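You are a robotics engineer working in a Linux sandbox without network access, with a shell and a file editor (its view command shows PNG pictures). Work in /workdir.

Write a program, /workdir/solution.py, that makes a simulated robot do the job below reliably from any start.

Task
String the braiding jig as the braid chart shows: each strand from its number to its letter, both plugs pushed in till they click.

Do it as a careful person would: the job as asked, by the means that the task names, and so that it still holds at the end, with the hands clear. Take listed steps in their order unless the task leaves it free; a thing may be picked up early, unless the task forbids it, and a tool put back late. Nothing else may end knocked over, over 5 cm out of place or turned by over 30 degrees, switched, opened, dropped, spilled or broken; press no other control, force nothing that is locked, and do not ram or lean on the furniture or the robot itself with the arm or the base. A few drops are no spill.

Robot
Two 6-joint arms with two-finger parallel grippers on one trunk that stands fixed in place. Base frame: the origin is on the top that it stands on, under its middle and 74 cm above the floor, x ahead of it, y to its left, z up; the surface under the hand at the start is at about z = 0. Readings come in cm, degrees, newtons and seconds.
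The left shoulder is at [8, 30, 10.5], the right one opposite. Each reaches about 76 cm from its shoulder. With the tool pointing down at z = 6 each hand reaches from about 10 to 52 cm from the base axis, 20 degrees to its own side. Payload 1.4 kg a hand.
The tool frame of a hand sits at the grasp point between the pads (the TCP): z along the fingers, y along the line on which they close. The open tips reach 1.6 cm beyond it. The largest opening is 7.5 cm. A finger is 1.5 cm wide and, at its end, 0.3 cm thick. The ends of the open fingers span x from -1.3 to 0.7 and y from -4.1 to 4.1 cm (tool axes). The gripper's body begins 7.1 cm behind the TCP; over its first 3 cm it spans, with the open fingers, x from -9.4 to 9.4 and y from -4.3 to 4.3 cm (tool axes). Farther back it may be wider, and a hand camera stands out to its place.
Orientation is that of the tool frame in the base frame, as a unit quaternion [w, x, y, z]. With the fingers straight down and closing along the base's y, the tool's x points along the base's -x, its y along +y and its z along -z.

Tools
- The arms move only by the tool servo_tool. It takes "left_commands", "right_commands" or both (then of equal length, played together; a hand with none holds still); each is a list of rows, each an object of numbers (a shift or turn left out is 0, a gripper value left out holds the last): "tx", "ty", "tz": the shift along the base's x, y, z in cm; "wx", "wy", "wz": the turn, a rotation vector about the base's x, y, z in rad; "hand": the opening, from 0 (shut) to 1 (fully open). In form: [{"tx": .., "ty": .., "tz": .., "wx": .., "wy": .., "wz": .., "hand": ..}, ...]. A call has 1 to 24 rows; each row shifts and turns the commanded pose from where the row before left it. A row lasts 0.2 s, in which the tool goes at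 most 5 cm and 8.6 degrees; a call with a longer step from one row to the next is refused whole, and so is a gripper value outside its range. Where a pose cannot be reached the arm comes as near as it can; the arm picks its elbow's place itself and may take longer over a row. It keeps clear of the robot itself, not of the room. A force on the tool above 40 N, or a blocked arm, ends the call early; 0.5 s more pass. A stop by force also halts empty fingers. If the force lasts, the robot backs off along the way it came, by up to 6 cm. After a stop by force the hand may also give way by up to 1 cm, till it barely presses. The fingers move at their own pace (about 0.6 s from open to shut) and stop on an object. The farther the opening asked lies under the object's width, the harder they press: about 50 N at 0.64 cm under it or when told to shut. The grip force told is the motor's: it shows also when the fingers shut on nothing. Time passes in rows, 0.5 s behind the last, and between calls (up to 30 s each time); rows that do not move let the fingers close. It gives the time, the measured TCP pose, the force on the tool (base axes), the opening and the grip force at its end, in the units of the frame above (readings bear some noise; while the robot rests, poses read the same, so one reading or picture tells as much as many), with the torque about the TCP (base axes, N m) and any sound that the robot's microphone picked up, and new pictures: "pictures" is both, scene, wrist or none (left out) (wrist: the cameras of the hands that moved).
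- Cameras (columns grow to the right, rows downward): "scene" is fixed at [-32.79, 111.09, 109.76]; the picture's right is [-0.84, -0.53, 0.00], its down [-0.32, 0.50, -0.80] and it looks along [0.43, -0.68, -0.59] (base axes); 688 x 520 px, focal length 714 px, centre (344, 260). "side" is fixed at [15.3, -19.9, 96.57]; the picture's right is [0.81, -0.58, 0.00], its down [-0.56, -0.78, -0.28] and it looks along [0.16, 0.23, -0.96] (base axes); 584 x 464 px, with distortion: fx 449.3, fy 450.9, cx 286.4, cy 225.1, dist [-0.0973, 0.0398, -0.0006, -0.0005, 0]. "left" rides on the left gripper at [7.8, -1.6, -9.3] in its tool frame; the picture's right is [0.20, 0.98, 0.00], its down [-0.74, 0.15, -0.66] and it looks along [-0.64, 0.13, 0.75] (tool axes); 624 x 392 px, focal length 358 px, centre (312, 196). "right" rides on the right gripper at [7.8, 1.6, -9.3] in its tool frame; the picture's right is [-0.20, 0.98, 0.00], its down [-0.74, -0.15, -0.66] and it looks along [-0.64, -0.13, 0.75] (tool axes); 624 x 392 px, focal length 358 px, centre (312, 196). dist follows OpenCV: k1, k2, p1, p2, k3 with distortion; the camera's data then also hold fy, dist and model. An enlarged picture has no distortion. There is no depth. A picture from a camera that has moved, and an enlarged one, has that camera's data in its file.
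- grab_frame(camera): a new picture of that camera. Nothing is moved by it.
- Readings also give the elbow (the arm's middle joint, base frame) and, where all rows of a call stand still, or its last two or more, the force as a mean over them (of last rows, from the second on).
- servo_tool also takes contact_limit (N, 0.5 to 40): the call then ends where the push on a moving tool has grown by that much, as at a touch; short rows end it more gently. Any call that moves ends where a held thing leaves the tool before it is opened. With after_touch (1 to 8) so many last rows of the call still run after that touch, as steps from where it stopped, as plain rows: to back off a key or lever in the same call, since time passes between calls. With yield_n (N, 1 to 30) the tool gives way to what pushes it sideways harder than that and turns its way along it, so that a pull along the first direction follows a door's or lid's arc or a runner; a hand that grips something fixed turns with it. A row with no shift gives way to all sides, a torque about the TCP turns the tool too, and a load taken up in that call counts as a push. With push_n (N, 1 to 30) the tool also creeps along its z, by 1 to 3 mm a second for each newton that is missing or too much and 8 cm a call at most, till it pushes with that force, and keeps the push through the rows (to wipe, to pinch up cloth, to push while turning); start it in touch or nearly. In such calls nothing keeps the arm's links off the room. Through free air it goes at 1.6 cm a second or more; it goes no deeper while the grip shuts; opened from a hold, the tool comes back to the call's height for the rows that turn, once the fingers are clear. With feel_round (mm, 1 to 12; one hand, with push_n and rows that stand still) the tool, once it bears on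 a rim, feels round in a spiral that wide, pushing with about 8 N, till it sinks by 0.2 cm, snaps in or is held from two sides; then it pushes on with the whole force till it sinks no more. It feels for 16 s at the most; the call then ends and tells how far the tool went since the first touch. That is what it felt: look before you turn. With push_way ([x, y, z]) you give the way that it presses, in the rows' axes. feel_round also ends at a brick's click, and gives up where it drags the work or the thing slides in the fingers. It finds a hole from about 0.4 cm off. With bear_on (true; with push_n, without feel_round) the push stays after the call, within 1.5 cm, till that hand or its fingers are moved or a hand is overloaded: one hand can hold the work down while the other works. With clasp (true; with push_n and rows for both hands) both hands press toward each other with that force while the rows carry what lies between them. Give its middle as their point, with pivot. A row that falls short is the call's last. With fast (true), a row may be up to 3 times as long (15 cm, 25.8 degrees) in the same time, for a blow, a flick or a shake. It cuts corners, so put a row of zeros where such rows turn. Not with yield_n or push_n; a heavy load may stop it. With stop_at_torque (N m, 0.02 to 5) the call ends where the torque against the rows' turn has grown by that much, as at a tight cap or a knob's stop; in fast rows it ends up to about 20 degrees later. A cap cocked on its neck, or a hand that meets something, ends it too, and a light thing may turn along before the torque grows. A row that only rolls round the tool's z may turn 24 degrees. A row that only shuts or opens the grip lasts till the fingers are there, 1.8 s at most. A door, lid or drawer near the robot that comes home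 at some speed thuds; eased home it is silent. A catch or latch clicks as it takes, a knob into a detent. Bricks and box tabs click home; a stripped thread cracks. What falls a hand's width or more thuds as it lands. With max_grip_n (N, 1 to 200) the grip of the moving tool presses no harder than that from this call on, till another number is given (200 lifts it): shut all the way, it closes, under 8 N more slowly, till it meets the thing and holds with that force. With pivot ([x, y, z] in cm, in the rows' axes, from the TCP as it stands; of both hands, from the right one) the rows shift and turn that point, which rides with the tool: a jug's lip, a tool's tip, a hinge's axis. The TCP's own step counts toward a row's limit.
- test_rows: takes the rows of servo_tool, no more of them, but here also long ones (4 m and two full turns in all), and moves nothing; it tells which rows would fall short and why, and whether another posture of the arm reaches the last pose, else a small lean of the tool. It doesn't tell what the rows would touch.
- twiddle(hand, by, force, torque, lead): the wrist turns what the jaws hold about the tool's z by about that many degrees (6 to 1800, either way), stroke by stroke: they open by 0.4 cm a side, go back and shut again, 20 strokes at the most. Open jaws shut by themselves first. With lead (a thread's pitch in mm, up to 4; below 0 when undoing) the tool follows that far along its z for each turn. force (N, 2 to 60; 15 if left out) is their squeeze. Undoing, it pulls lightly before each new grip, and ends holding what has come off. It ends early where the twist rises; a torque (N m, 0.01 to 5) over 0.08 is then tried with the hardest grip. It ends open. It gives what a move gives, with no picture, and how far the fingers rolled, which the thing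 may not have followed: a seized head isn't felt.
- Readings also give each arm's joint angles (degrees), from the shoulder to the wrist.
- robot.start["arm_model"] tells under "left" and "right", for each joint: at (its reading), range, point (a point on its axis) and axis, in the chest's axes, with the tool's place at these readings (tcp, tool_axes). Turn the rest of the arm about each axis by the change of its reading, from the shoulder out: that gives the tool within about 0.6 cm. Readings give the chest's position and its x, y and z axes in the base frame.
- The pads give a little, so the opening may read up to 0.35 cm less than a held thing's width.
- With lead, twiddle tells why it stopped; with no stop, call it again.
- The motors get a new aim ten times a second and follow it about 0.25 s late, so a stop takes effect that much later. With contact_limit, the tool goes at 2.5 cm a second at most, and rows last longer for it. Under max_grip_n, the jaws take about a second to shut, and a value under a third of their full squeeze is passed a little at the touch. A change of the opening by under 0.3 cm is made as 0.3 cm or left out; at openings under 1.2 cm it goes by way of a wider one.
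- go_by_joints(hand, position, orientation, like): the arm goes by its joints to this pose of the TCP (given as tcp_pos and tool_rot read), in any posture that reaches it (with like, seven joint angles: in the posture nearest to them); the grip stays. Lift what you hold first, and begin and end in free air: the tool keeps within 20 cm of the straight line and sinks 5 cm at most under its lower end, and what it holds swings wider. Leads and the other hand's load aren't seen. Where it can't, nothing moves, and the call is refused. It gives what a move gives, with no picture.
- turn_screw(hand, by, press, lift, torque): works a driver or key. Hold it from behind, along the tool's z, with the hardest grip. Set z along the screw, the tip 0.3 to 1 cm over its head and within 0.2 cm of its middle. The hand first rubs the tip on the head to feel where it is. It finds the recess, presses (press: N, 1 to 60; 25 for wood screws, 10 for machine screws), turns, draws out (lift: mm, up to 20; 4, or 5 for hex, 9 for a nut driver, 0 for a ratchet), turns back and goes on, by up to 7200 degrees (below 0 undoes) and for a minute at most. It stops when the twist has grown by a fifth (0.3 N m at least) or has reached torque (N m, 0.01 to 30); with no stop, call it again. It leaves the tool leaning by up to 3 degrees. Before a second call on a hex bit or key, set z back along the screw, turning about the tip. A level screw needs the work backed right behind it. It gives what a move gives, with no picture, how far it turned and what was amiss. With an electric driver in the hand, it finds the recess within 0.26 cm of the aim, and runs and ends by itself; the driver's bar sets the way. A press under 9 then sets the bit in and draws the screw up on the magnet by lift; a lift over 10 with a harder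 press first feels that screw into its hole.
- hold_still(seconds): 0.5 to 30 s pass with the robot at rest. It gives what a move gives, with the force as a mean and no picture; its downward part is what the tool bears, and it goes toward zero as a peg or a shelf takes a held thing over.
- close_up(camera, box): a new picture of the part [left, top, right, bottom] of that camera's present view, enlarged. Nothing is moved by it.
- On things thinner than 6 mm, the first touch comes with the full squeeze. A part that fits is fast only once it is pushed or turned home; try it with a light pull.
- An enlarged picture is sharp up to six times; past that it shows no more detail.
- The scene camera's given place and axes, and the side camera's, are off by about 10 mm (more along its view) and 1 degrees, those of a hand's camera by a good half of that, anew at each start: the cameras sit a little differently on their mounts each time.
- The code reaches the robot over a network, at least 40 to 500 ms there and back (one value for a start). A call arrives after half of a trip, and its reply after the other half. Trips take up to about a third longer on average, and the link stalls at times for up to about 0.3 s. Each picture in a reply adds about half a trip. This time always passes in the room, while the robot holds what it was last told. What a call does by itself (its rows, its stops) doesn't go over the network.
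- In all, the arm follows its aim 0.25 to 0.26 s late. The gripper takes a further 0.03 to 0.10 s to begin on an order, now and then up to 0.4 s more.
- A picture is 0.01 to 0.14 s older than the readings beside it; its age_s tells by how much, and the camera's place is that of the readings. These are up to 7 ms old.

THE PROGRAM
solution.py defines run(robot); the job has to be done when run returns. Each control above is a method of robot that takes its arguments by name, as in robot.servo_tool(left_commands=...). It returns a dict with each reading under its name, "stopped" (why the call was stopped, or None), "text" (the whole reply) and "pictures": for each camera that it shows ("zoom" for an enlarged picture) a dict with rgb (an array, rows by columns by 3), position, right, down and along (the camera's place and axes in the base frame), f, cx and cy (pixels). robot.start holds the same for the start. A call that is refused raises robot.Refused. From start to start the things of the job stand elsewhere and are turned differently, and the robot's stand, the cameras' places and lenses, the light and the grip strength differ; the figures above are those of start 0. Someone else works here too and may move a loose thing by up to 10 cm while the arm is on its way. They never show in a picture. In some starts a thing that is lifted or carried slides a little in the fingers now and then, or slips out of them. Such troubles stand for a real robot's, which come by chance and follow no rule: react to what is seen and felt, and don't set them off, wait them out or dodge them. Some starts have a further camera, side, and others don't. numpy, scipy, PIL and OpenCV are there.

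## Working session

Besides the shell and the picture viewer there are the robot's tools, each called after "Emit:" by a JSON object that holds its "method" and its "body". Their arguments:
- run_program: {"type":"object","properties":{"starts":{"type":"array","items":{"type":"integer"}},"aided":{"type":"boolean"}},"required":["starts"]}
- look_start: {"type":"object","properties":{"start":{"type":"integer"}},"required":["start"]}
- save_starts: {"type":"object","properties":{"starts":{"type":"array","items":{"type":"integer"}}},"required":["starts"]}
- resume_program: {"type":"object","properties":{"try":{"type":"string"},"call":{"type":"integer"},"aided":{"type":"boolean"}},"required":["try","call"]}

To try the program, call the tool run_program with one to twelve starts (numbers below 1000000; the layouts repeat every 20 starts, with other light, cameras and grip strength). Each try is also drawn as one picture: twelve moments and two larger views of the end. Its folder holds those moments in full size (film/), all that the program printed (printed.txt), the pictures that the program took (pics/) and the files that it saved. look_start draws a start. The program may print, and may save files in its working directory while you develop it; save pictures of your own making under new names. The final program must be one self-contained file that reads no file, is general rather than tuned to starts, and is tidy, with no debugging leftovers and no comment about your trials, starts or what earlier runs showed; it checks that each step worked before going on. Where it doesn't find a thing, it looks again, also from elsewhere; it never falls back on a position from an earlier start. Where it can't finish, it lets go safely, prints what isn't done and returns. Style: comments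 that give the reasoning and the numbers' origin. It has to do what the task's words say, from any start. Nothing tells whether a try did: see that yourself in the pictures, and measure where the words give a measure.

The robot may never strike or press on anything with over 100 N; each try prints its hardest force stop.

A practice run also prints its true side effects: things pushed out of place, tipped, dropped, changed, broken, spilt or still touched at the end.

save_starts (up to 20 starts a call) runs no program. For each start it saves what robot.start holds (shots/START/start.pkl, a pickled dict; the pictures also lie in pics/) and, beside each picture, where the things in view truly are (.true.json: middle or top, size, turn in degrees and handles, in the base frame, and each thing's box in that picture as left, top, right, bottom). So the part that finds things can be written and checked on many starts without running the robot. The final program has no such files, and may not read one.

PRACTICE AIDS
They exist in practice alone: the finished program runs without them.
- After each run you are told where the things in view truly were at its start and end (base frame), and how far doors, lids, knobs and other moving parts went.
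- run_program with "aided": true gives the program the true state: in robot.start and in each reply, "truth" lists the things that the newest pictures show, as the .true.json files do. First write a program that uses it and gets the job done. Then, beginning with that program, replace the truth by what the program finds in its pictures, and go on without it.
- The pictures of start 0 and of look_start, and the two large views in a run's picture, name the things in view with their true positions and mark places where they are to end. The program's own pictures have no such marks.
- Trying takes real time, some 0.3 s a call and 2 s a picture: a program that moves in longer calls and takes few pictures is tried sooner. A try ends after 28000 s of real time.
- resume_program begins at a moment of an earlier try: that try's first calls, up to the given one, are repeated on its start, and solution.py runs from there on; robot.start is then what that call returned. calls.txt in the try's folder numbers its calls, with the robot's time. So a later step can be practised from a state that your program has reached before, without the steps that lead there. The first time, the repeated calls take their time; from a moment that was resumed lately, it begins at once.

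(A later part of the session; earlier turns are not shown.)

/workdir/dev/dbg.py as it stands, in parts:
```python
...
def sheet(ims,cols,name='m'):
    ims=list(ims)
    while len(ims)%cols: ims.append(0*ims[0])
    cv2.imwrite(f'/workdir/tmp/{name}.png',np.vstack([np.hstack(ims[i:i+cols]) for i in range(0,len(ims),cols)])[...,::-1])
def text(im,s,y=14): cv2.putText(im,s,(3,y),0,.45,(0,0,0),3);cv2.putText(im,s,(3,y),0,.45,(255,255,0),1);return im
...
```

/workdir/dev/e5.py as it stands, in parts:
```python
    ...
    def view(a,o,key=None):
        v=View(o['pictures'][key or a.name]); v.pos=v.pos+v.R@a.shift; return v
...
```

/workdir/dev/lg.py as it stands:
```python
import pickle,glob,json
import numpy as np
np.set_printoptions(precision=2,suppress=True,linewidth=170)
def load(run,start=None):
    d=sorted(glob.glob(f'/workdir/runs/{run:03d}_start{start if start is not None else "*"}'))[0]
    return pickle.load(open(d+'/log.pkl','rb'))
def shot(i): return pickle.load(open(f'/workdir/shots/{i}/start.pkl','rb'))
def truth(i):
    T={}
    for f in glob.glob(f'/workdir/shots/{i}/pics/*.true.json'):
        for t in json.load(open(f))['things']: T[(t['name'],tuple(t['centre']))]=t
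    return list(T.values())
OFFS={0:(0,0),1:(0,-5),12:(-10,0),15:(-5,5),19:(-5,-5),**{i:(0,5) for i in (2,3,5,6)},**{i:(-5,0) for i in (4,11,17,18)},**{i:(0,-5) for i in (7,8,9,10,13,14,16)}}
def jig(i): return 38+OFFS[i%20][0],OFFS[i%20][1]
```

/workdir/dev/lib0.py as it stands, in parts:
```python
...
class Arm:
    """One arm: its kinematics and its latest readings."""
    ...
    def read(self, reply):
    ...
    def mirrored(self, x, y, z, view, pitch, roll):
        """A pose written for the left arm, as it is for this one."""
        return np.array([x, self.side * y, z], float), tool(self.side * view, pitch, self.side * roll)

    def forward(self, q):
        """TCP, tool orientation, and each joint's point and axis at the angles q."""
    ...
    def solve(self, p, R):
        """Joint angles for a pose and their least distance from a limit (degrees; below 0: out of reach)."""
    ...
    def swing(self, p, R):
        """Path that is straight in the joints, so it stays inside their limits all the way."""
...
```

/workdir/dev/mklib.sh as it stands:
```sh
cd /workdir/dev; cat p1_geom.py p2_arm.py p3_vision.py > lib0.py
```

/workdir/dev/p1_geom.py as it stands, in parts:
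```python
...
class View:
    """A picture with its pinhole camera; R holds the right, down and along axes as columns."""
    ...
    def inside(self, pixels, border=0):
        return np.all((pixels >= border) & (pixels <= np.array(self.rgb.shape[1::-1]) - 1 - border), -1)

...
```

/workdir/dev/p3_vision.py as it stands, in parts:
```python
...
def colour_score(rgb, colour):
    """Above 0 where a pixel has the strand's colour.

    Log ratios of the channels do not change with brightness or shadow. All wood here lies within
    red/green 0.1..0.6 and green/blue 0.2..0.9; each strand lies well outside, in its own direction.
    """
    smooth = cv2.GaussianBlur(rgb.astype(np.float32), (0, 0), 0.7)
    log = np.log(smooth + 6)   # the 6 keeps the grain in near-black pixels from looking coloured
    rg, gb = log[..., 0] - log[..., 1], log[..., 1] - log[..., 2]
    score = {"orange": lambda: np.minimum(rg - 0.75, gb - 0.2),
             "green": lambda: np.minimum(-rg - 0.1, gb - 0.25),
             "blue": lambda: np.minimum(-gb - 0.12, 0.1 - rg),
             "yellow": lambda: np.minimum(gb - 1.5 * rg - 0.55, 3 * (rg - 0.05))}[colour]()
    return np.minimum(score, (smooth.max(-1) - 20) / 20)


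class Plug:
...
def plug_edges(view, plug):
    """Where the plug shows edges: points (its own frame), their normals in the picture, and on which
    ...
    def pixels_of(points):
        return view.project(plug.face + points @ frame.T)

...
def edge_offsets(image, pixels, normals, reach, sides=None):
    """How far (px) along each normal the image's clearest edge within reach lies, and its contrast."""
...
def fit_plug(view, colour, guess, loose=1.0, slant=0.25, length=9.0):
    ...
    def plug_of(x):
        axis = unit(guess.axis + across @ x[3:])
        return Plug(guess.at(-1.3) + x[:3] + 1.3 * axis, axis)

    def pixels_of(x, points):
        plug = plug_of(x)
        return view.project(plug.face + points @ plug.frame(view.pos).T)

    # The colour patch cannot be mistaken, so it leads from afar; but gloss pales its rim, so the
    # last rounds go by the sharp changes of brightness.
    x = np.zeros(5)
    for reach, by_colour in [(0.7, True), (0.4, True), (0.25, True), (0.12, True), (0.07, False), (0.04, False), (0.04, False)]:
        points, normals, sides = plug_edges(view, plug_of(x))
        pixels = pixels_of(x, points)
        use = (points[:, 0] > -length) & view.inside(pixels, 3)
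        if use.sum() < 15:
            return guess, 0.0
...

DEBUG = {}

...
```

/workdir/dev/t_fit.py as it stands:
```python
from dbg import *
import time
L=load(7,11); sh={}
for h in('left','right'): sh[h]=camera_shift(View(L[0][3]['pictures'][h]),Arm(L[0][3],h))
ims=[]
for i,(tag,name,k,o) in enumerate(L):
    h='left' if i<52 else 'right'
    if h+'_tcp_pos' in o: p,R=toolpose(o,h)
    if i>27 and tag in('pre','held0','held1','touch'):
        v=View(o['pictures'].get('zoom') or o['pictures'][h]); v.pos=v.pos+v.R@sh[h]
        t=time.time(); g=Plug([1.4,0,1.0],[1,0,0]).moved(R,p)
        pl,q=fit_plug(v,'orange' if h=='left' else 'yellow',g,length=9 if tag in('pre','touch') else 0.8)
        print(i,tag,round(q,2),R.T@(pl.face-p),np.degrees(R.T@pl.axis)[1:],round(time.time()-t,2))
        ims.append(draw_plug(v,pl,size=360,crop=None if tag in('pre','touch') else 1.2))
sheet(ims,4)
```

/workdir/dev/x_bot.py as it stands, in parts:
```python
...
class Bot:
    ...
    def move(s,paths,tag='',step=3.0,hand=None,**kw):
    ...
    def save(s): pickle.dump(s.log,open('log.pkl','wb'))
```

View /workdir/tmp/m.png

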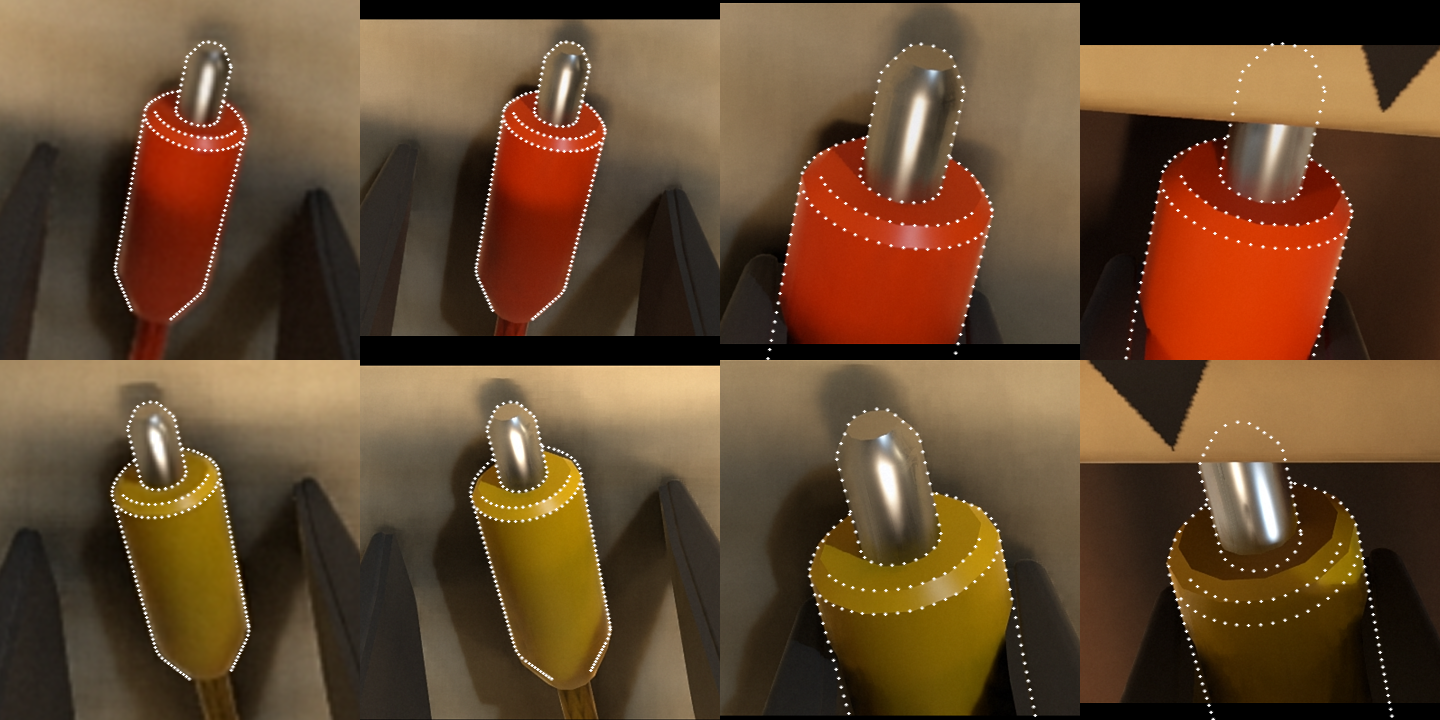

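```bash
cd /workdir/dev; python3 - <<'E'
s=open('p3_vision.py').read()
s=s.replace('''"yellow": lambda: np.minimum(gb - 1.5 * rg - 0.55, 3 * (rg - 0.05))}''','''"yellow": lambda: np.minimum(gb - np.minimum(1.5 * rg + 0.55, 1.2), np.minimum(rg - 0.05, 0.8 - rg))}''')
a=s.index('    # The colour patch cannot be mistaken'); b=s.index('DEBUG = {}')
s=s[:a]+'''    def measure(x, reach, by_colour):
        points, normals, sides = plug_edges(view, plug_of(x))
        pixels = pixels_of(x, points)
        use = (points[:, 0] > -length) & view.inside(pixels, 3) & ((sides != 0) | (not by_colour))
        if use.sum() < 15:
            raise LookupError
        offsets, contrast = edge_offsets(patch if by_colour else light, pixels[use], normals[use],
                                         reach, sides[use] if by_colour else None)
        return points[use], normals[use], pixels[use] + offsets[:, None] * normals[use], np.minimum(contrast / 0.4, 1)

    def refine(x, reaches, by_colour):
        for reach in np.maximum(scale * np.array(reaches), 2):
            points, normals, edges, weight = measure(x, reach, by_colour)
            x = least_squares(lambda x: np.r_[weight * ((pixels_of(x, points) - edges) * normals).sum(1) / (0.4 * reach),
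                                              x[:3] / loose, x[3:] / slant], x, loss="cauchy", max_nfev=6).x
        return x

    # The colour patch cannot be mistaken, so it leads from afar. But gloss and shade eat into it, so
    # the last rounds go by sharp changes of brightness, from several starts; the best covered wins.
    try:
        rough = refine(np.zeros(5), (0.7, 0.4, 0.25, 0.12), True)
        starts = (rough, np.zeros(5), np.r_[rough[:3], 0, 0])
        fits = [refine(x, (0.15, 0.1, 0.06, 0.04, 0.03), False) for x in starts]
        best = max(fits, key=lambda x: measure(x, max(0.015 * scale, 0.8), False)[3].mean()
                   + 0.5 * measure(x, max(0.1 * scale, 2), True)[3].mean())
        return plug_of(best), measure(best, max(0.1 * scale, 2), True)[3].mean()
    except LookupError:   # the plug is out of the picture
        return guess, 0.0


'''+s[b:]
open('p3_vision.py','w').write(s)
E
sh mklib.sh; python3 t_fit.py
cat > cover3.py <<'E'
from dbg import *
from scipy.optimize import differential_evolution
import sys
S=[shot(i) for i in range(20)]; a=Arm(S[0],'left')
dark=np.mean([s['pictures']['left']['rgb'].max(2)<70 for s in S],0)>0.3
v=View(S[0]['pictures']['left']); cp=a.R.T@(v.pos-a.p); cR=a.R.T@v.R
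def vis(pose,G):
    p,R=a.mirrored(*pose); c=p+R@cp; P=(G-c)@(R@cR); u=312+357.8*P[...,0]/P[...,2];w=196+357.8*P[...,1]/P[...,2]
    ok=(P[...,2]>0)&(u>8)&(u<615)&(w>8)&(w<384);ok[ok]=~dark[w[ok].astype(int),u[ok].astype(int)]
    return ok,c
def grid(x0,x1,y0,y1,z=0,d=2):
    X,Y=np.meshgrid(np.arange(x0,x1+.1,d),np.arange(y0,y1+.1,d)); return np.c_[X.ravel(),Y.ravel(),0*X.ravel()+z]
def info(pose):
    q,m=a.solve(*a.mirrored(*pose)); return q,m,a.forward(q)[2]
def best(G,ymin=14,seed=1):
    def g(x):
        q,m,pts=info(x); ok,c=vis(x,G); d=np.linalg.norm(G-c,axis=1)
        return -ok.mean()+np.mean(d/np.sqrt(max(c[2],1)/d))/400+max(0,8-m)*.03+max(0,pts[2:,1].max()-33)*.1+max(0,c[1]-35)*.1
    r=differential_evolution(g,[(14,36),(ymin,34),(13,36),(-150,70),(-50,50),(-50,50)],maxiter=30,popsize=8,seed=seed,polish=False)
    return tuple(int(t) for t in r.x.round())
def show(pose):
    X,Y=np.meshgrid(np.arange(65,0,-.25),np.arange(45,-25,-.25),indexing='ij')
    ok,c=vis(pose,np.stack([X,Y,0*X],-1)); im=np.dstack([ok*200+30]*3).astype(np.uint8)
    for i in range(20):
        for t in truth(i):
            if 'plug' in t['name']: x,y,_=t['centre']; cv2.circle(im,(int((45-abs(y))*4),int((65-x)*4)),2,(255,0,0),-1)
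    cv2.rectangle(im,(int((45-13)*4),int((65-45)*4)),(int((45+13)*4),int((65-28)*4)),(0,0,255),1)
    q,m,pts=info(pose); print(pose,'m',round(m),'elbow',pts[2],'cam',c)
    return text(im,str(pose))
if __name__=='__main__':
    P=[best(grid(5,38,4,38)),best(grid(5,24,4,36)),best(grid(20,40,10,38)),best(grid(34,54,8,38)),best(grid(10,32,-14,14),8),best(grid(20,48,-18,18,2),8)]
    sheet([show(p) for p in P],3)
E
python3 cover3.py
```

```text
31 touch 0.99 [ 1.65 -0.    1.23] [-0.55  0.07] 0.24
32 pre 0.99 [ 1.76 -0.03  1.07] [-1.31 -0.51] 0.23
34 held0 0.99 [1.79 0.02 0.95] [-0.97  0.3 ] 0.23
42 held1 1.0 [ 1.87 -0.05  0.92] [-0.44  1.06] 0.28
57 touch 0.9 [1.55 0.13 0.78] [ 0.07 -4.51] 0.24
58 pre 0.74 [1.48 0.12 0.9 ] [-0.05 -4.45] 0.24
60 held0 0.98 [ 1.44 -0.02  0.86] [-0.01 -3.26] 0.22
68 held1 0.94 [ 1.38 -0.09  0.9 ] [-0.13 -2.85] 0.25
(27, 28, 13, -134, -9, -4) m 8 elbow [ 0.12 32.72 35.52] cam [30.66 33.16 23.49]
(28, 27, 13, -130, -10, -5) m 10 elbow [ 2.25 31.94 36.17] cam [31.32 32.14 23.61]
(14, 19, 14, 69, -11, -42) m 9 elbow [-16.63  37.6   15.69] cam [ 6.43 15.6  23.01]
(28, 21, 16, -16, 23, -1) m 25 elbow [ 0.03 32.46 35.53] cam [17.17 22.45 21.53]
(27, 19, 14, -122, 27, 9) m 9 elbow [ 2.5  31.13 36.3 ] cam [30.88 29.75 18.41]
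(16, 20, 15, -55, 45, -18) m 14 elbow [-11.69  30.61  28.08] cam [ 8.02 29.17 16.52]
```

View /workdir/tmp/m.png

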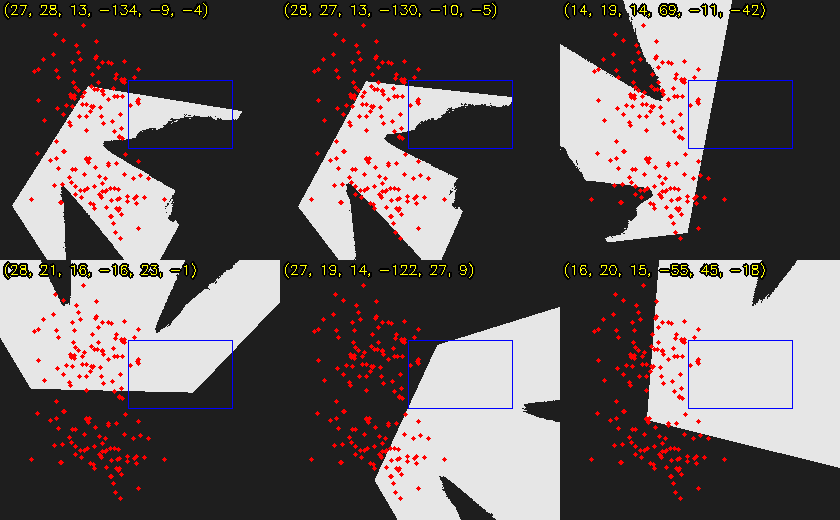

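```bash
cd /workdir/dev; cat > t_c.py <<'E'
from cover3 import *
sheet([show(p) for p in [(27,28,13,-134,-9,-4),(31,22,13,-125,-10,0),(22,20,13,-45,-10,0),(26,21,16,-25,20,0),(27,19,14,-122,27,9),(30,18,15,-95,10,20)]],3)
E
python3 t_c.py
cat > e7.py <<'E'
def run(robot):
    b=Bot(robot)
    for i,pose in enumerate([(26,21,16,-25,20,0),(22,20,13,-45,-10,0),(30,18,15,-95,10,20),(27,19,14,-122,27,9),(31,22,13,-125,-10,0),(27,28,13,-134,-9,-4)]):
        b.move({a:a.swing(*a.mirrored(*pose)) for a in (b.L,b.R)},f'p{i}',pictures='wrist')
    b.save()
E
cat lib0.py x_bot.py e7.py > ../solution.py
```

```text
(27, 28, 13, -134, -9, -4) m 8 elbow [ 0.12 32.72 35.52] cam [30.66 33.16 23.49]
(31, 22, 13, -125, -10, 0) m 14 elbow [ 5.85 30.12 36.83] cam [33.1  27.94 23.5 ]
(22, 20, 13, -45, -10, 0) m 4 elbow [ 7.65 28.84 36.92] cam [16.51 23.1  23.5 ]
(26, 21, 16, -25, 20, 0) m 21 elbow [-0.31 32.86 35.36] cam [15.76 23.92 22.06]
(27, 19, 14, -122, 27, 9) m 9 elbow [ 2.5  31.13 36.3 ] cam [30.88 29.75 18.41]
(30, 18, 15, -95, 10, 20) m 29 elbow [ 1.32 33.39 35.75] cam [26.58 27.63 21.75]
```

View /workdir/tmp/m.png

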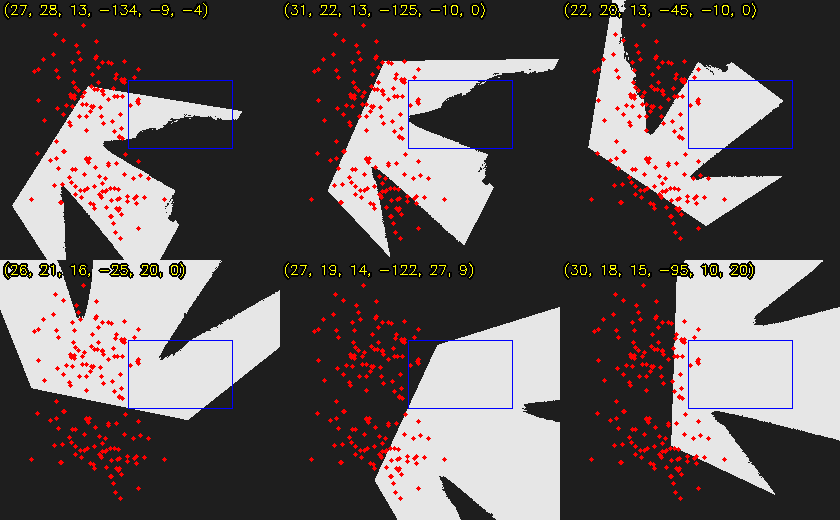

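Emit:
{"method": "run_program", "body": {"starts": [0,3,4,8,10,12,14,15], "aided": true}}

```text
start 0: the program ran to its end; ended at 11 s after 6 calls; force stops 0; side effects: none; picture: runs/011_start0/film.png
truly, at the start (base frame, cm): orange strand middle [46.5, 21.1, 0.4]; orange cord plug middle [34.6, 17.0, 0.7], turned -73.0 degrees; orange cord plug middle [58.7, 24.2, 0.7], turned -73.0 degrees; green strand middle [42.6, -19.8, 0.6]; green cord plug middle [31.0, -15.1, 0.6], turned 66.0 degrees; green cord plug middle [53.7, -25.8, 0.6], turned 63.0 degrees; blue strand middle [44.3, 27.8, 0.4]; blue cord plug middle [32.5, 23.4, 0.7], turned -72.0 degrees; blue cord plug middle [56.4, 31.2, 0.7], turned -72.0 degrees; yellow strand middle [26.6, -15.1, 0.4]; yellow cord plug middle [15.7, -8.9, 0.6], turned -117.0 degrees; yellow cord plug middle [38.2, -20.0, 0.6], turned -115.0 degrees; round bead middle [37.5, 43.5, 0.9], turned -73.0 degrees; hex bead middle [30.5, 43.5, 0.8], turned -5.0 degrees; brass stopper middle [37.5, 50.5, 0.8], turned 90.0 degrees; hex bead middle [44.5, 50.5, 0.8], turned -39.0 degrees
truly, at the end (base frame, cm): orange strand middle [46.5, 21.1, 0.4]; orange cord plug middle [34.6, 17.0, 0.7], turned -73.0 degrees; orange cord plug middle [58.7, 24.2, 0.7], turned -73.0 degrees; green strand middle [42.6, -19.8, 0.6]; green cord plug middle [31.0, -15.1, 0.6], turned 66.0 degrees; blue strand middle [44.3, 27.8, 0.4]; blue cord plug middle [32.5, 23.4, 0.7], turned -72.0 degrees; blue cord plug middle [56.4, 31.2, 0.7], turned -72.0 degrees; yellow strand middle [26.6, -15.1, 0.4]; yellow cord plug middle [15.7, -8.9, 0.6], turned -117.0 degrees; yellow cord plug middle [38.2, -20.0, 0.6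], turned -115.0 degrees; hex bead middle [30.5, 43.5, 0.8], turned -5.0 degrees; round bead middle [37.5, 43.5, 0.9], turned -73.0 degrees; round bead middle [30.5, 50.5, 0.9], turned 29.0 degrees; brass stopper middle [37.5, 50.5, 0.8], turned 90.0 degrees; hex bead middle [44.5, 50.5, 0.8], turned -39.0 degrees

start 3: the program ran to its end; ended at 14 s after 6 calls; force stops 0; side effects: none; picture: runs/011_start3/film.png
truly, at the start (base frame, cm): orange strand middle [30.7, 28.1, 1.2]; orange cord plug middle [18.7, 31.5, 0.7], turned -110.0 degrees; orange cord plug middle [43.2, 26.2, 0.7], turned -94.0 degrees; green strand middle [30.0, -20.1, 0.4]; green cord plug middle [17.5, -18.4, 0.7], turned -95.0 degrees; green cord plug middle [42.6, -20.7, 0.7], turned -95.0 degrees; blue strand middle [39.2, 25.6, 0.4]; blue cord plug middle [27.1, 29.1, 0.6], turned -108.0 degrees; blue cord plug middle [51.0, 21.0, 0.6], turned -110.0 degrees; yellow strand middle [42.4, -18.2, 0.4]; yellow cord plug middle [30.4, -14.4, 0.7], turned -105.0 degrees; yellow cord plug middle [54.7, -20.9, 0.7], turned -105.0 degrees; round bead middle [37.5, 48.5, 0.9], turned -73.0 degrees; hex bead middle [30.5, 48.5, 0.8], turned -5.0 degrees; brass stopper middle [37.5, 55.5, 0.8], turned 90.0 degrees; hex bead middle [44.5, 55.5, 0.8], turned -39.0 degrees
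truly, at the end (base frame, cm): orange strand middle [30.7, 28.1, 1.2]; orange cord plug middle [18.7, 31.5, 0.7], turned -110.0 degrees; orange cord plug middle [43.2, 26.2, 0.7], turned -94.0 degrees; green strand middle [30.0, -20.1, 0.4]; green cord plug middle [17.5, -18.4, 0.7], turned -95.0 degrees; green cord plug middle [42.6, -20.7, 0.7], turned -95.0 degrees; blue strand middle [39.2, 25.6, 0.4]; blue cord plug middle [27.1, 29.1, 0.6], turned -108.0 degrees; blue cord plug middle [51.0, 21.0, 0.6], turned -110.0 degrees; yellow strand middle [42.4, -18.2, 0.4]; yellow cord plug middle [30.4, -14.4, 0.7], turned -105.0 degrees; yellow cord plug middle [54.7, -20.9, 0.7], turned -105.0 degrees; hex bead middle [30.5, 48.5, 0.8], turned -5.0 degrees; round bead middle [37.5, 48.5, 0.9], turned -73.0 degrees; round bead middle [30.5, 55.5, 0.9], turned 29.0 degrees; brass stopper middle [37.5, 55.5, 0.8], turned 90.0 degrees

start 4: the program ran to its end; ended at 12 s after 6 calls; force stops 0; side effects: none; picture: runs/011_start4/film.png
truly, at the start (base frame, cm): orange strand middle [33.1, 17.5, 0.4]; orange cord plug middle [20.8, 20.2, 0.7], turned -105.0 degrees; orange cord plug middle [45.2, 13.9, 0.6], turned -105.0 degrees; green strand middle [39.6, -27.8, 0.4]; green cord plug middle [27.1, -29.0, 0.7], turned -82.0 degrees; green cord plug middle [52.0, -25.4, 0.7], turned -82.0 degrees; blue strand middle [28.7, 21.5, 0.4]; blue cord plug middle [17.7, 15.5, 0.7], turned -64.0 degrees; blue cord plug middle [40.3, 26.5, 0.7], turned -64.0 degrees; yellow strand middle [31.7, -20.6, 0.4]; yellow cord plug middle [19.2, -19.5, 0.7], turned -92.0 degrees; yellow cord plug middle [44.3, -20.5, 0.7], turned -92.0 degrees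; round bead middle [32.5, 43.5, 0.9], turned -73.0 degrees; hex bead middle [25.5, 43.5, 0.8], turned -5.0 degrees; hex bead middle [39.5, 50.5, 0.8], turned -39.0 degrees; brass stopper middle [32.5, 50.5, 0.8], turned 90.0 degrees
truly, at the end (base frame, cm): orange strand middle [33.1, 17.5, 0.4]; orange cord plug middle [20.8, 20.2, 0.7], turned -105.0 degrees; orange cord plug middle [45.2, 13.9, 0.6], turned -105.0 degrees; green strand middle [39.6, -27.8, 0.4]; green cord plug middle [27.1, -29.0, 0.7], turned -82.0 degrees; green cord plug middle [52.0, -25.4, 0.7], turned -82.0 degrees; blue strand middle [28.7, 21.5, 0.4]; blue cord plug middle [17.7, 15.5, 0.7], turned -64.0 degrees; blue cord plug middle [40.3, 26.5, 0.7], turned -64.0 degrees; yellow strand middle [31.7, -20.6, 0.4]; yellow cord plug middle [19.2, -19.5, 0.7], turned -92.0 degrees; yellow cord plug middle [44.3, -20.5, 0.7], turned -92.0 degrees; hex bead middle [25.5, 43.5, 0.8], turned -5.0 degrees; round bead middle [32.5, 43.5, 0.9], turned -73.0 degrees; round bead middle [25.5, 50.5, 0.9], turned 29.0 degrees; brass stopper middle [32.5, 50.5, 0.8], turned 90.0 degrees

start 8: the program ran to its end; ended at 11 s after 6 calls; force stops 0; side effects: none; picture: runs/011_start8/film.png
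truly, at the start (base frame, cm): orange strand middle [27.9, 13.3, 0.4]; orange cord plug middle [15.5, 15.2, 0.7], turned -101.0 degrees; orange cord plug middle [40.2, 10.4, 0.7], turned -101.0 degrees; green strand middle [28.0, -26.4, 0.4]; green cord plug middle [15.6, -24.6, 0.7], turned -94.0 degrees; green cord plug middle [40.6, -27.2, 0.7], turned -95.0 degrees; blue strand middle [34.0, 23.5, 0.4]; blue cord plug middle [21.5, 24.0, 0.7], turned -95.0 degrees; blue cord plug middle [46.5, 21.9, 0.7], turned -95.0 degrees; yellow strand middle [26.9, -27.1, 0.5]; yellow cord plug middle [14.5, -29.6, 0.6], turned -77.0 degrees; yellow cord plug middle [38.9, -23.4, 0.6], turned -75.0 degrees; round bead middle [37.5, 38.5, 0.9], turned -73.0 degrees; hex bead middle [30.5, 38.5, 0.8], turned -5.0 degrees; brass stopper middle [37.5, 45.5, 0.8], turned 90.0 degrees; hex bead middle [44.5, 45.5, 0.8], turned -39.0 degrees
truly, at the end (base frame, cm): orange strand middle [27.9, 13.3, 0.4]; orange cord plug middle [15.5, 15.2, 0.7], turned -101.0 degrees; orange cord plug middle [40.2, 10.4, 0.7], turned -101.0 degrees; green strand middle [28.0, -26.4, 0.4]; green cord plug middle [15.6, -24.6, 0.7], turned -94.0 degrees; green cord plug middle [40.6, -27.2, 0.7], turned -95.0 degrees; blue strand middle [34.0, 23.5, 0.4]; blue cord plug middle [21.5, 24.0, 0.7], turned -95.0 degrees; blue cord plug middle [46.5, 21.9, 0.7], turned -95.0 degrees; yellow strand middle [26.9, -27.1, 0.5]; yellow cord plug middle [14.5, -29.6, 0.6], turned -77.0 degrees; yellow cord plug middle [38.9, -23.4, 0.6], turned -75.0 degrees; hex bead middle [30.5, 38.5, 0.8], turned -5.0 degrees; round bead middle [37.5, 38.5, 0.9], turned -73.0 degrees; round bead middle [30.5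, 45.5, 0.9], turned 29.0 degrees; brass stopper middle [37.5, 45.5, 0.8], turned 90.0 degrees

start 10: the program ran to its end; ended at 11 s after 6 calls; force stops 0; side effects: none; picture: runs/011_start10/film.png
truly, at the start (base frame, cm): orange strand middle [26.5, 9.1, 0.4]; orange cord plug middle [15.2, 3.8, 0.7], turned -66.0 degrees; orange cord plug middle [38.6, 12.5, 0.7], turned -75.0 degrees; green strand middle [49.0, -30.2, 0.4]; green cord plug middle [36.5, -29.2, 0.7], turned -92.0 degrees; green cord plug middle [61.6, -30.1, 0.7], turned -92.0 degrees; blue strand middle [27.6, 17.3, 0.4]; blue cord plug middle [15.1, 15.6, 0.7], turned -85.0 degrees; blue cord plug middle [40.1, 17.8, 0.7], turned -85.0 degrees; yellow strand middle [26.6, -17.2, 0.4]; yellow cord plug middle [15.5, -11.4, 0.6], turned -116.0 degrees; yellow cord plug middle [38.3, -21.6, 0.6], turned -112.0 degrees; round bead middle [37.5, 38.5, 0.9], turned -73.0 degrees; brass stopper middle [37.5, 45.5, 0.8], turned 90.0 degrees; hex bead middle [44.5, 45.5, 0.8], turned -39.0 degrees; braid chart middle [64.5, -5.6, 13.3], turned -89.0 degrees
truly, at the end (base frame, cm): orange strand middle [26.5, 9.1, 0.4]; orange cord plug middle [15.2, 3.8, 0.7], turned -66.0 degrees; orange cord plug middle [38.6, 12.5, 0.7], turned -75.0 degrees; green strand middle [49.0, -30.2, 0.4]; green cord plug middle [36.5, -29.2, 0.7], turned -92.0 degrees; green cord plug middle [61.6, -30.1, 0.7], turned -92.0 degrees; blue strand middle [27.6, 17.3, 0.4]; blue cord plug middle [15.1, 15.6, 0.7], turned -85.0 degrees; blue cord plug middle [40.1, 17.8, 0.7], turned -85.0 degrees; yellow strand middle [26.6, -17.2, 0.4]; yellow cord plug middle [15.5, -11.4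, 0.6], turned -116.0 degrees; yellow cord plug middle [38.3, -21.6, 0.6], turned -112.0 degrees; braid chart middle [64.5, -5.6, 13.3], turned -89.0 degrees

start 12: the program ran to its end; ended at 11 s after 6 calls; force stops 0; side effects: none; picture: runs/011_start12/film.png
truly, at the start (base frame, cm): orange strand middle [28.2, 18.1, 0.4]; orange cord plug middle [15.7, 19.7, 0.7], turned -102.0 degrees; orange cord plug middle [40.8, 16.4, 0.7], turned -93.0 degrees; green strand middle [25.8, -27.1, 0.4]; green cord plug middle [14.2, -22.3, 0.7], turned -109.0 degrees; green cord plug middle [37.9, -30.7, 0.7], turned -109.0 degrees; blue strand middle [18.0, 15.8, 0.4]; blue cord plug middle [5.5, 14.8, 0.6], turned -87.0 degrees; blue cord plug middle [30.6, 15.2, 0.6], turned -92.0 degrees; yellow strand middle [19.6, -16.9, 0.4]; yellow cord plug middle [7.0, -16.2, 0.7], turned -91.0 degrees; yellow cord plug middle [32.2, -16.5, 0.7], turned -91.0 degrees; hex bead middle [34.5, 50.5, 0.8], turned -39.0 degrees; hex bead middle [20.5, 43.5, 0.8], turned -5.0 degrees; brass stopper middle [27.5, 50.5, 0.8], turned 90.0 degrees; round bead middle [20.5, 50.5, 0.9], turned 29.0 degrees
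truly, at the end (base frame, cm): orange strand middle [28.2, 18.1, 0.4]; orange cord plug middle [15.7, 19.7, 0.7], turned -102.0 degrees; orange cord plug middle [40.8, 16.4, 0.7], turned -93.0 degrees; green strand middle [25.8, -27.1, 0.4]; green cord plug middle [14.2, -22.3, 0.7], turned -109.0 degrees; green cord plug middle [37.9, -30.7, 0.7], turned -109.0 degrees; blue strand middle [18.0, 15.8, 0.4]; blue cord plug middle [5.5, 14.8, 0.6], turned -87.0 degrees; blue cord plug middle [30.6, 15.2, 0.6], turned -92.0 degrees; yellow strand middle [19.6, -16.9, 0.4]; yellow cord plug middle [7.0, -16.2, 0.7], turned -91.0 degrees; yellow cord plug middle [32.2, -16.5, 0.7], turned -91.0 degrees; hex bead middle [20.5, 43.5, 0.8], turned -5.0 degrees; brass stopper middle [27.5, 50.5, 0.8], turned 90.0 degrees; hex bead middle [34.5, 50.5, 0.8], turned -39.0 degrees; round bead middle [20.5, 50.5, 0.9], turned 29.0 degrees

start 14: the program ran to its end; ended at 11 s after 6 calls; force stops 0; side effects: none; picture: runs/011_start14/film.png
truly, at the start (base frame, cm): orange strand middle [28.9, 17.7, 0.4]; orange cord plug middle [16.5, 20.1, 0.7], turned -104.0 degrees; orange cord plug middle [41.0, 14.3, 0.7], turned -103.0 degrees; green strand middle [23.5, -28.1, 0.4]; green cord plug middle [12.8, -21.5, 0.7], turned -119.0 degrees; green cord plug middle [34.8, -33.8, 0.7], turned -119.0 degrees; blue strand middle [36.8, 18.4, 0.5]; blue cord plug middle [24.2, 17.8, 0.7], turned -89.0 degrees; blue cord plug middle [49.4, 18.0, 0.6], turned -89.0 degrees; yellow strand middle [35.3, -22.6, 0.4]; yellow cord plug middle [23.6, -17.9, 0.7], turned -110.0 degrees; yellow cord plug middle [47.3, -26.4, 0.7], turned -110.0 degrees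; round bead middle [37.5, 38.5, 0.9], turned -73.0 degrees; hex bead middle [30.5, 38.5, 0.8], turned -5.0 degrees; brass stopper middle [37.5, 45.5, 0.8], turned 90.0 degrees; hex bead middle [44.5, 45.5, 0.8], turned -39.0 degrees
truly, at the end (base frame, cm): orange strand middle [28.9, 17.7, 0.4]; orange cord plug middle [16.5, 20.1, 0.7], turned -104.0 degrees; orange cord plug middle [41.0, 14.3, 0.7], turned -103.0 degrees; green strand middle [23.5, -28.1, 0.4]; green cord plug middle [12.8, -21.5, 0.7], turned -119.0 degrees; green cord plug middle [34.8, -33.8, 0.7], turned -119.0 degrees; blue strand middle [36.8, 18.4, 0.5]; blue cord plug middle [24.2, 17.8, 0.7], turned -89.0 degrees; blue cord plug middle [49.4, 18.0, 0.6], turned -89.0 degrees; yellow strand middle [35.3, -22.6, 0.4]; yellow cord plug middle [23.6, -17.9, 0.7], turned -110.0 degrees; yellow cord plug middle [47.3, -26.4, 0.7], turned -110.0 degrees; hex bead middle [30.5, 38.5, 0.8], turned -5.0 degrees; round bead middle [37.5, 38.5, 0.9], turned -73.0 degrees; round bead middle [30.5, 45.5, 0.9], turned 29.0 degrees; brass stopper middle [37.5, 45.5, 0.8], turned 90.0 degrees

start 15: the program ran to its end; ended at 11 s after 6 calls; force stops 0; side effects: none; picture: runs/011_start15/film.png
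truly, at the start (base frame, cm): orange strand middle [23.8, 21.0, 0.6]; orange cord plug middle [12.4, 15.5, 0.7], turned 118.0 degrees; orange cord plug middle [34.4, 27.7, 0.7], turned 120.0 degrees; green strand middle [29.4, -22.3, 0.4]; green cord plug middle [17.2, -19.5, 0.7], turned -100.0 degrees; green cord plug middle [41.9, -24.0, 0.7], turned -100.0 degrees; blue strand middle [31.0, 25.9, 0.4]; blue cord plug middle [18.9, 29.4, 0.7], turned -108.0 degrees; blue cord plug middle [42.7, 21.4, 0.7], turned -109.0 degrees; yellow strand middle [33.2, -13.6, 0.4]; yellow cord plug middle [21.1, -9.9, 0.7], turned -104.0 degrees; yellow cord plug middle [45.5, -16.1, 0.7], turned -104.0 degrees; round bead middle [32.5, 48.5, 0.9], turned -73.0 degrees; hex bead middle [25.5, 48.5, 0.8], turned -5.0 degrees; hex bead middle [39.5, 55.5, 0.8], turned -39.0 degrees; brass stopper middle [32.5, 55.5, 0.8], turned 90.0 degrees
truly, at the end (base frame, cm): orange strand middle [23.8, 21.0, 0.6]; orange cord plug middle [12.4, 15.5, 0.7], turned 118.0 degrees; orange cord plug middle [34.4, 27.7, 0.7], turned 120.0 degrees; green strand middle [29.4, -22.3, 0.4]; green cord plug middle [17.2, -19.5, 0.7], turned -100.0 degrees; green cord plug middle [41.9, -24.0, 0.7], turned -100.0 degrees; blue strand middle [31.0, 25.9, 0.4]; blue cord plug middle [18.9, 29.4, 0.7], turned -108.0 degrees; blue cord plug middle [42.7, 21.4, 0.7], turned -109.0 degrees; yellow strand middle [33.2, -13.6, 0.4]; yellow cord plug middle [21.1, -9.9, 0.7], turned -104.0 degrees; yellow cord plug middle [45.5, -16.1, 0.7], turned -104.0 degrees; hex bead middle [25.5, 48.5, 0.8], turned -5.0 degrees; round bead middle [32.5, 48.5, 0.9], turned -73.0 degrees; round bead middle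 [25.5, 55.5, 0.9], turned 29.0 degrees; brass stopper middle [32.5, 55.5, 0.8], turned 90.0 degrees
```

```bash
cd /workdir/dev; python3 - <<'E'
from dbg import *
L=load(11,3)
sheet([text(cv2.resize(o['pictures'][h]['rgb'],None,fx=.75,fy=.75,interpolation=cv2.INTER_AREA),tag+h) for h in ('left','right') for tag,n,k,o in L[1:]],3)
E
```

```text
(no output)
```

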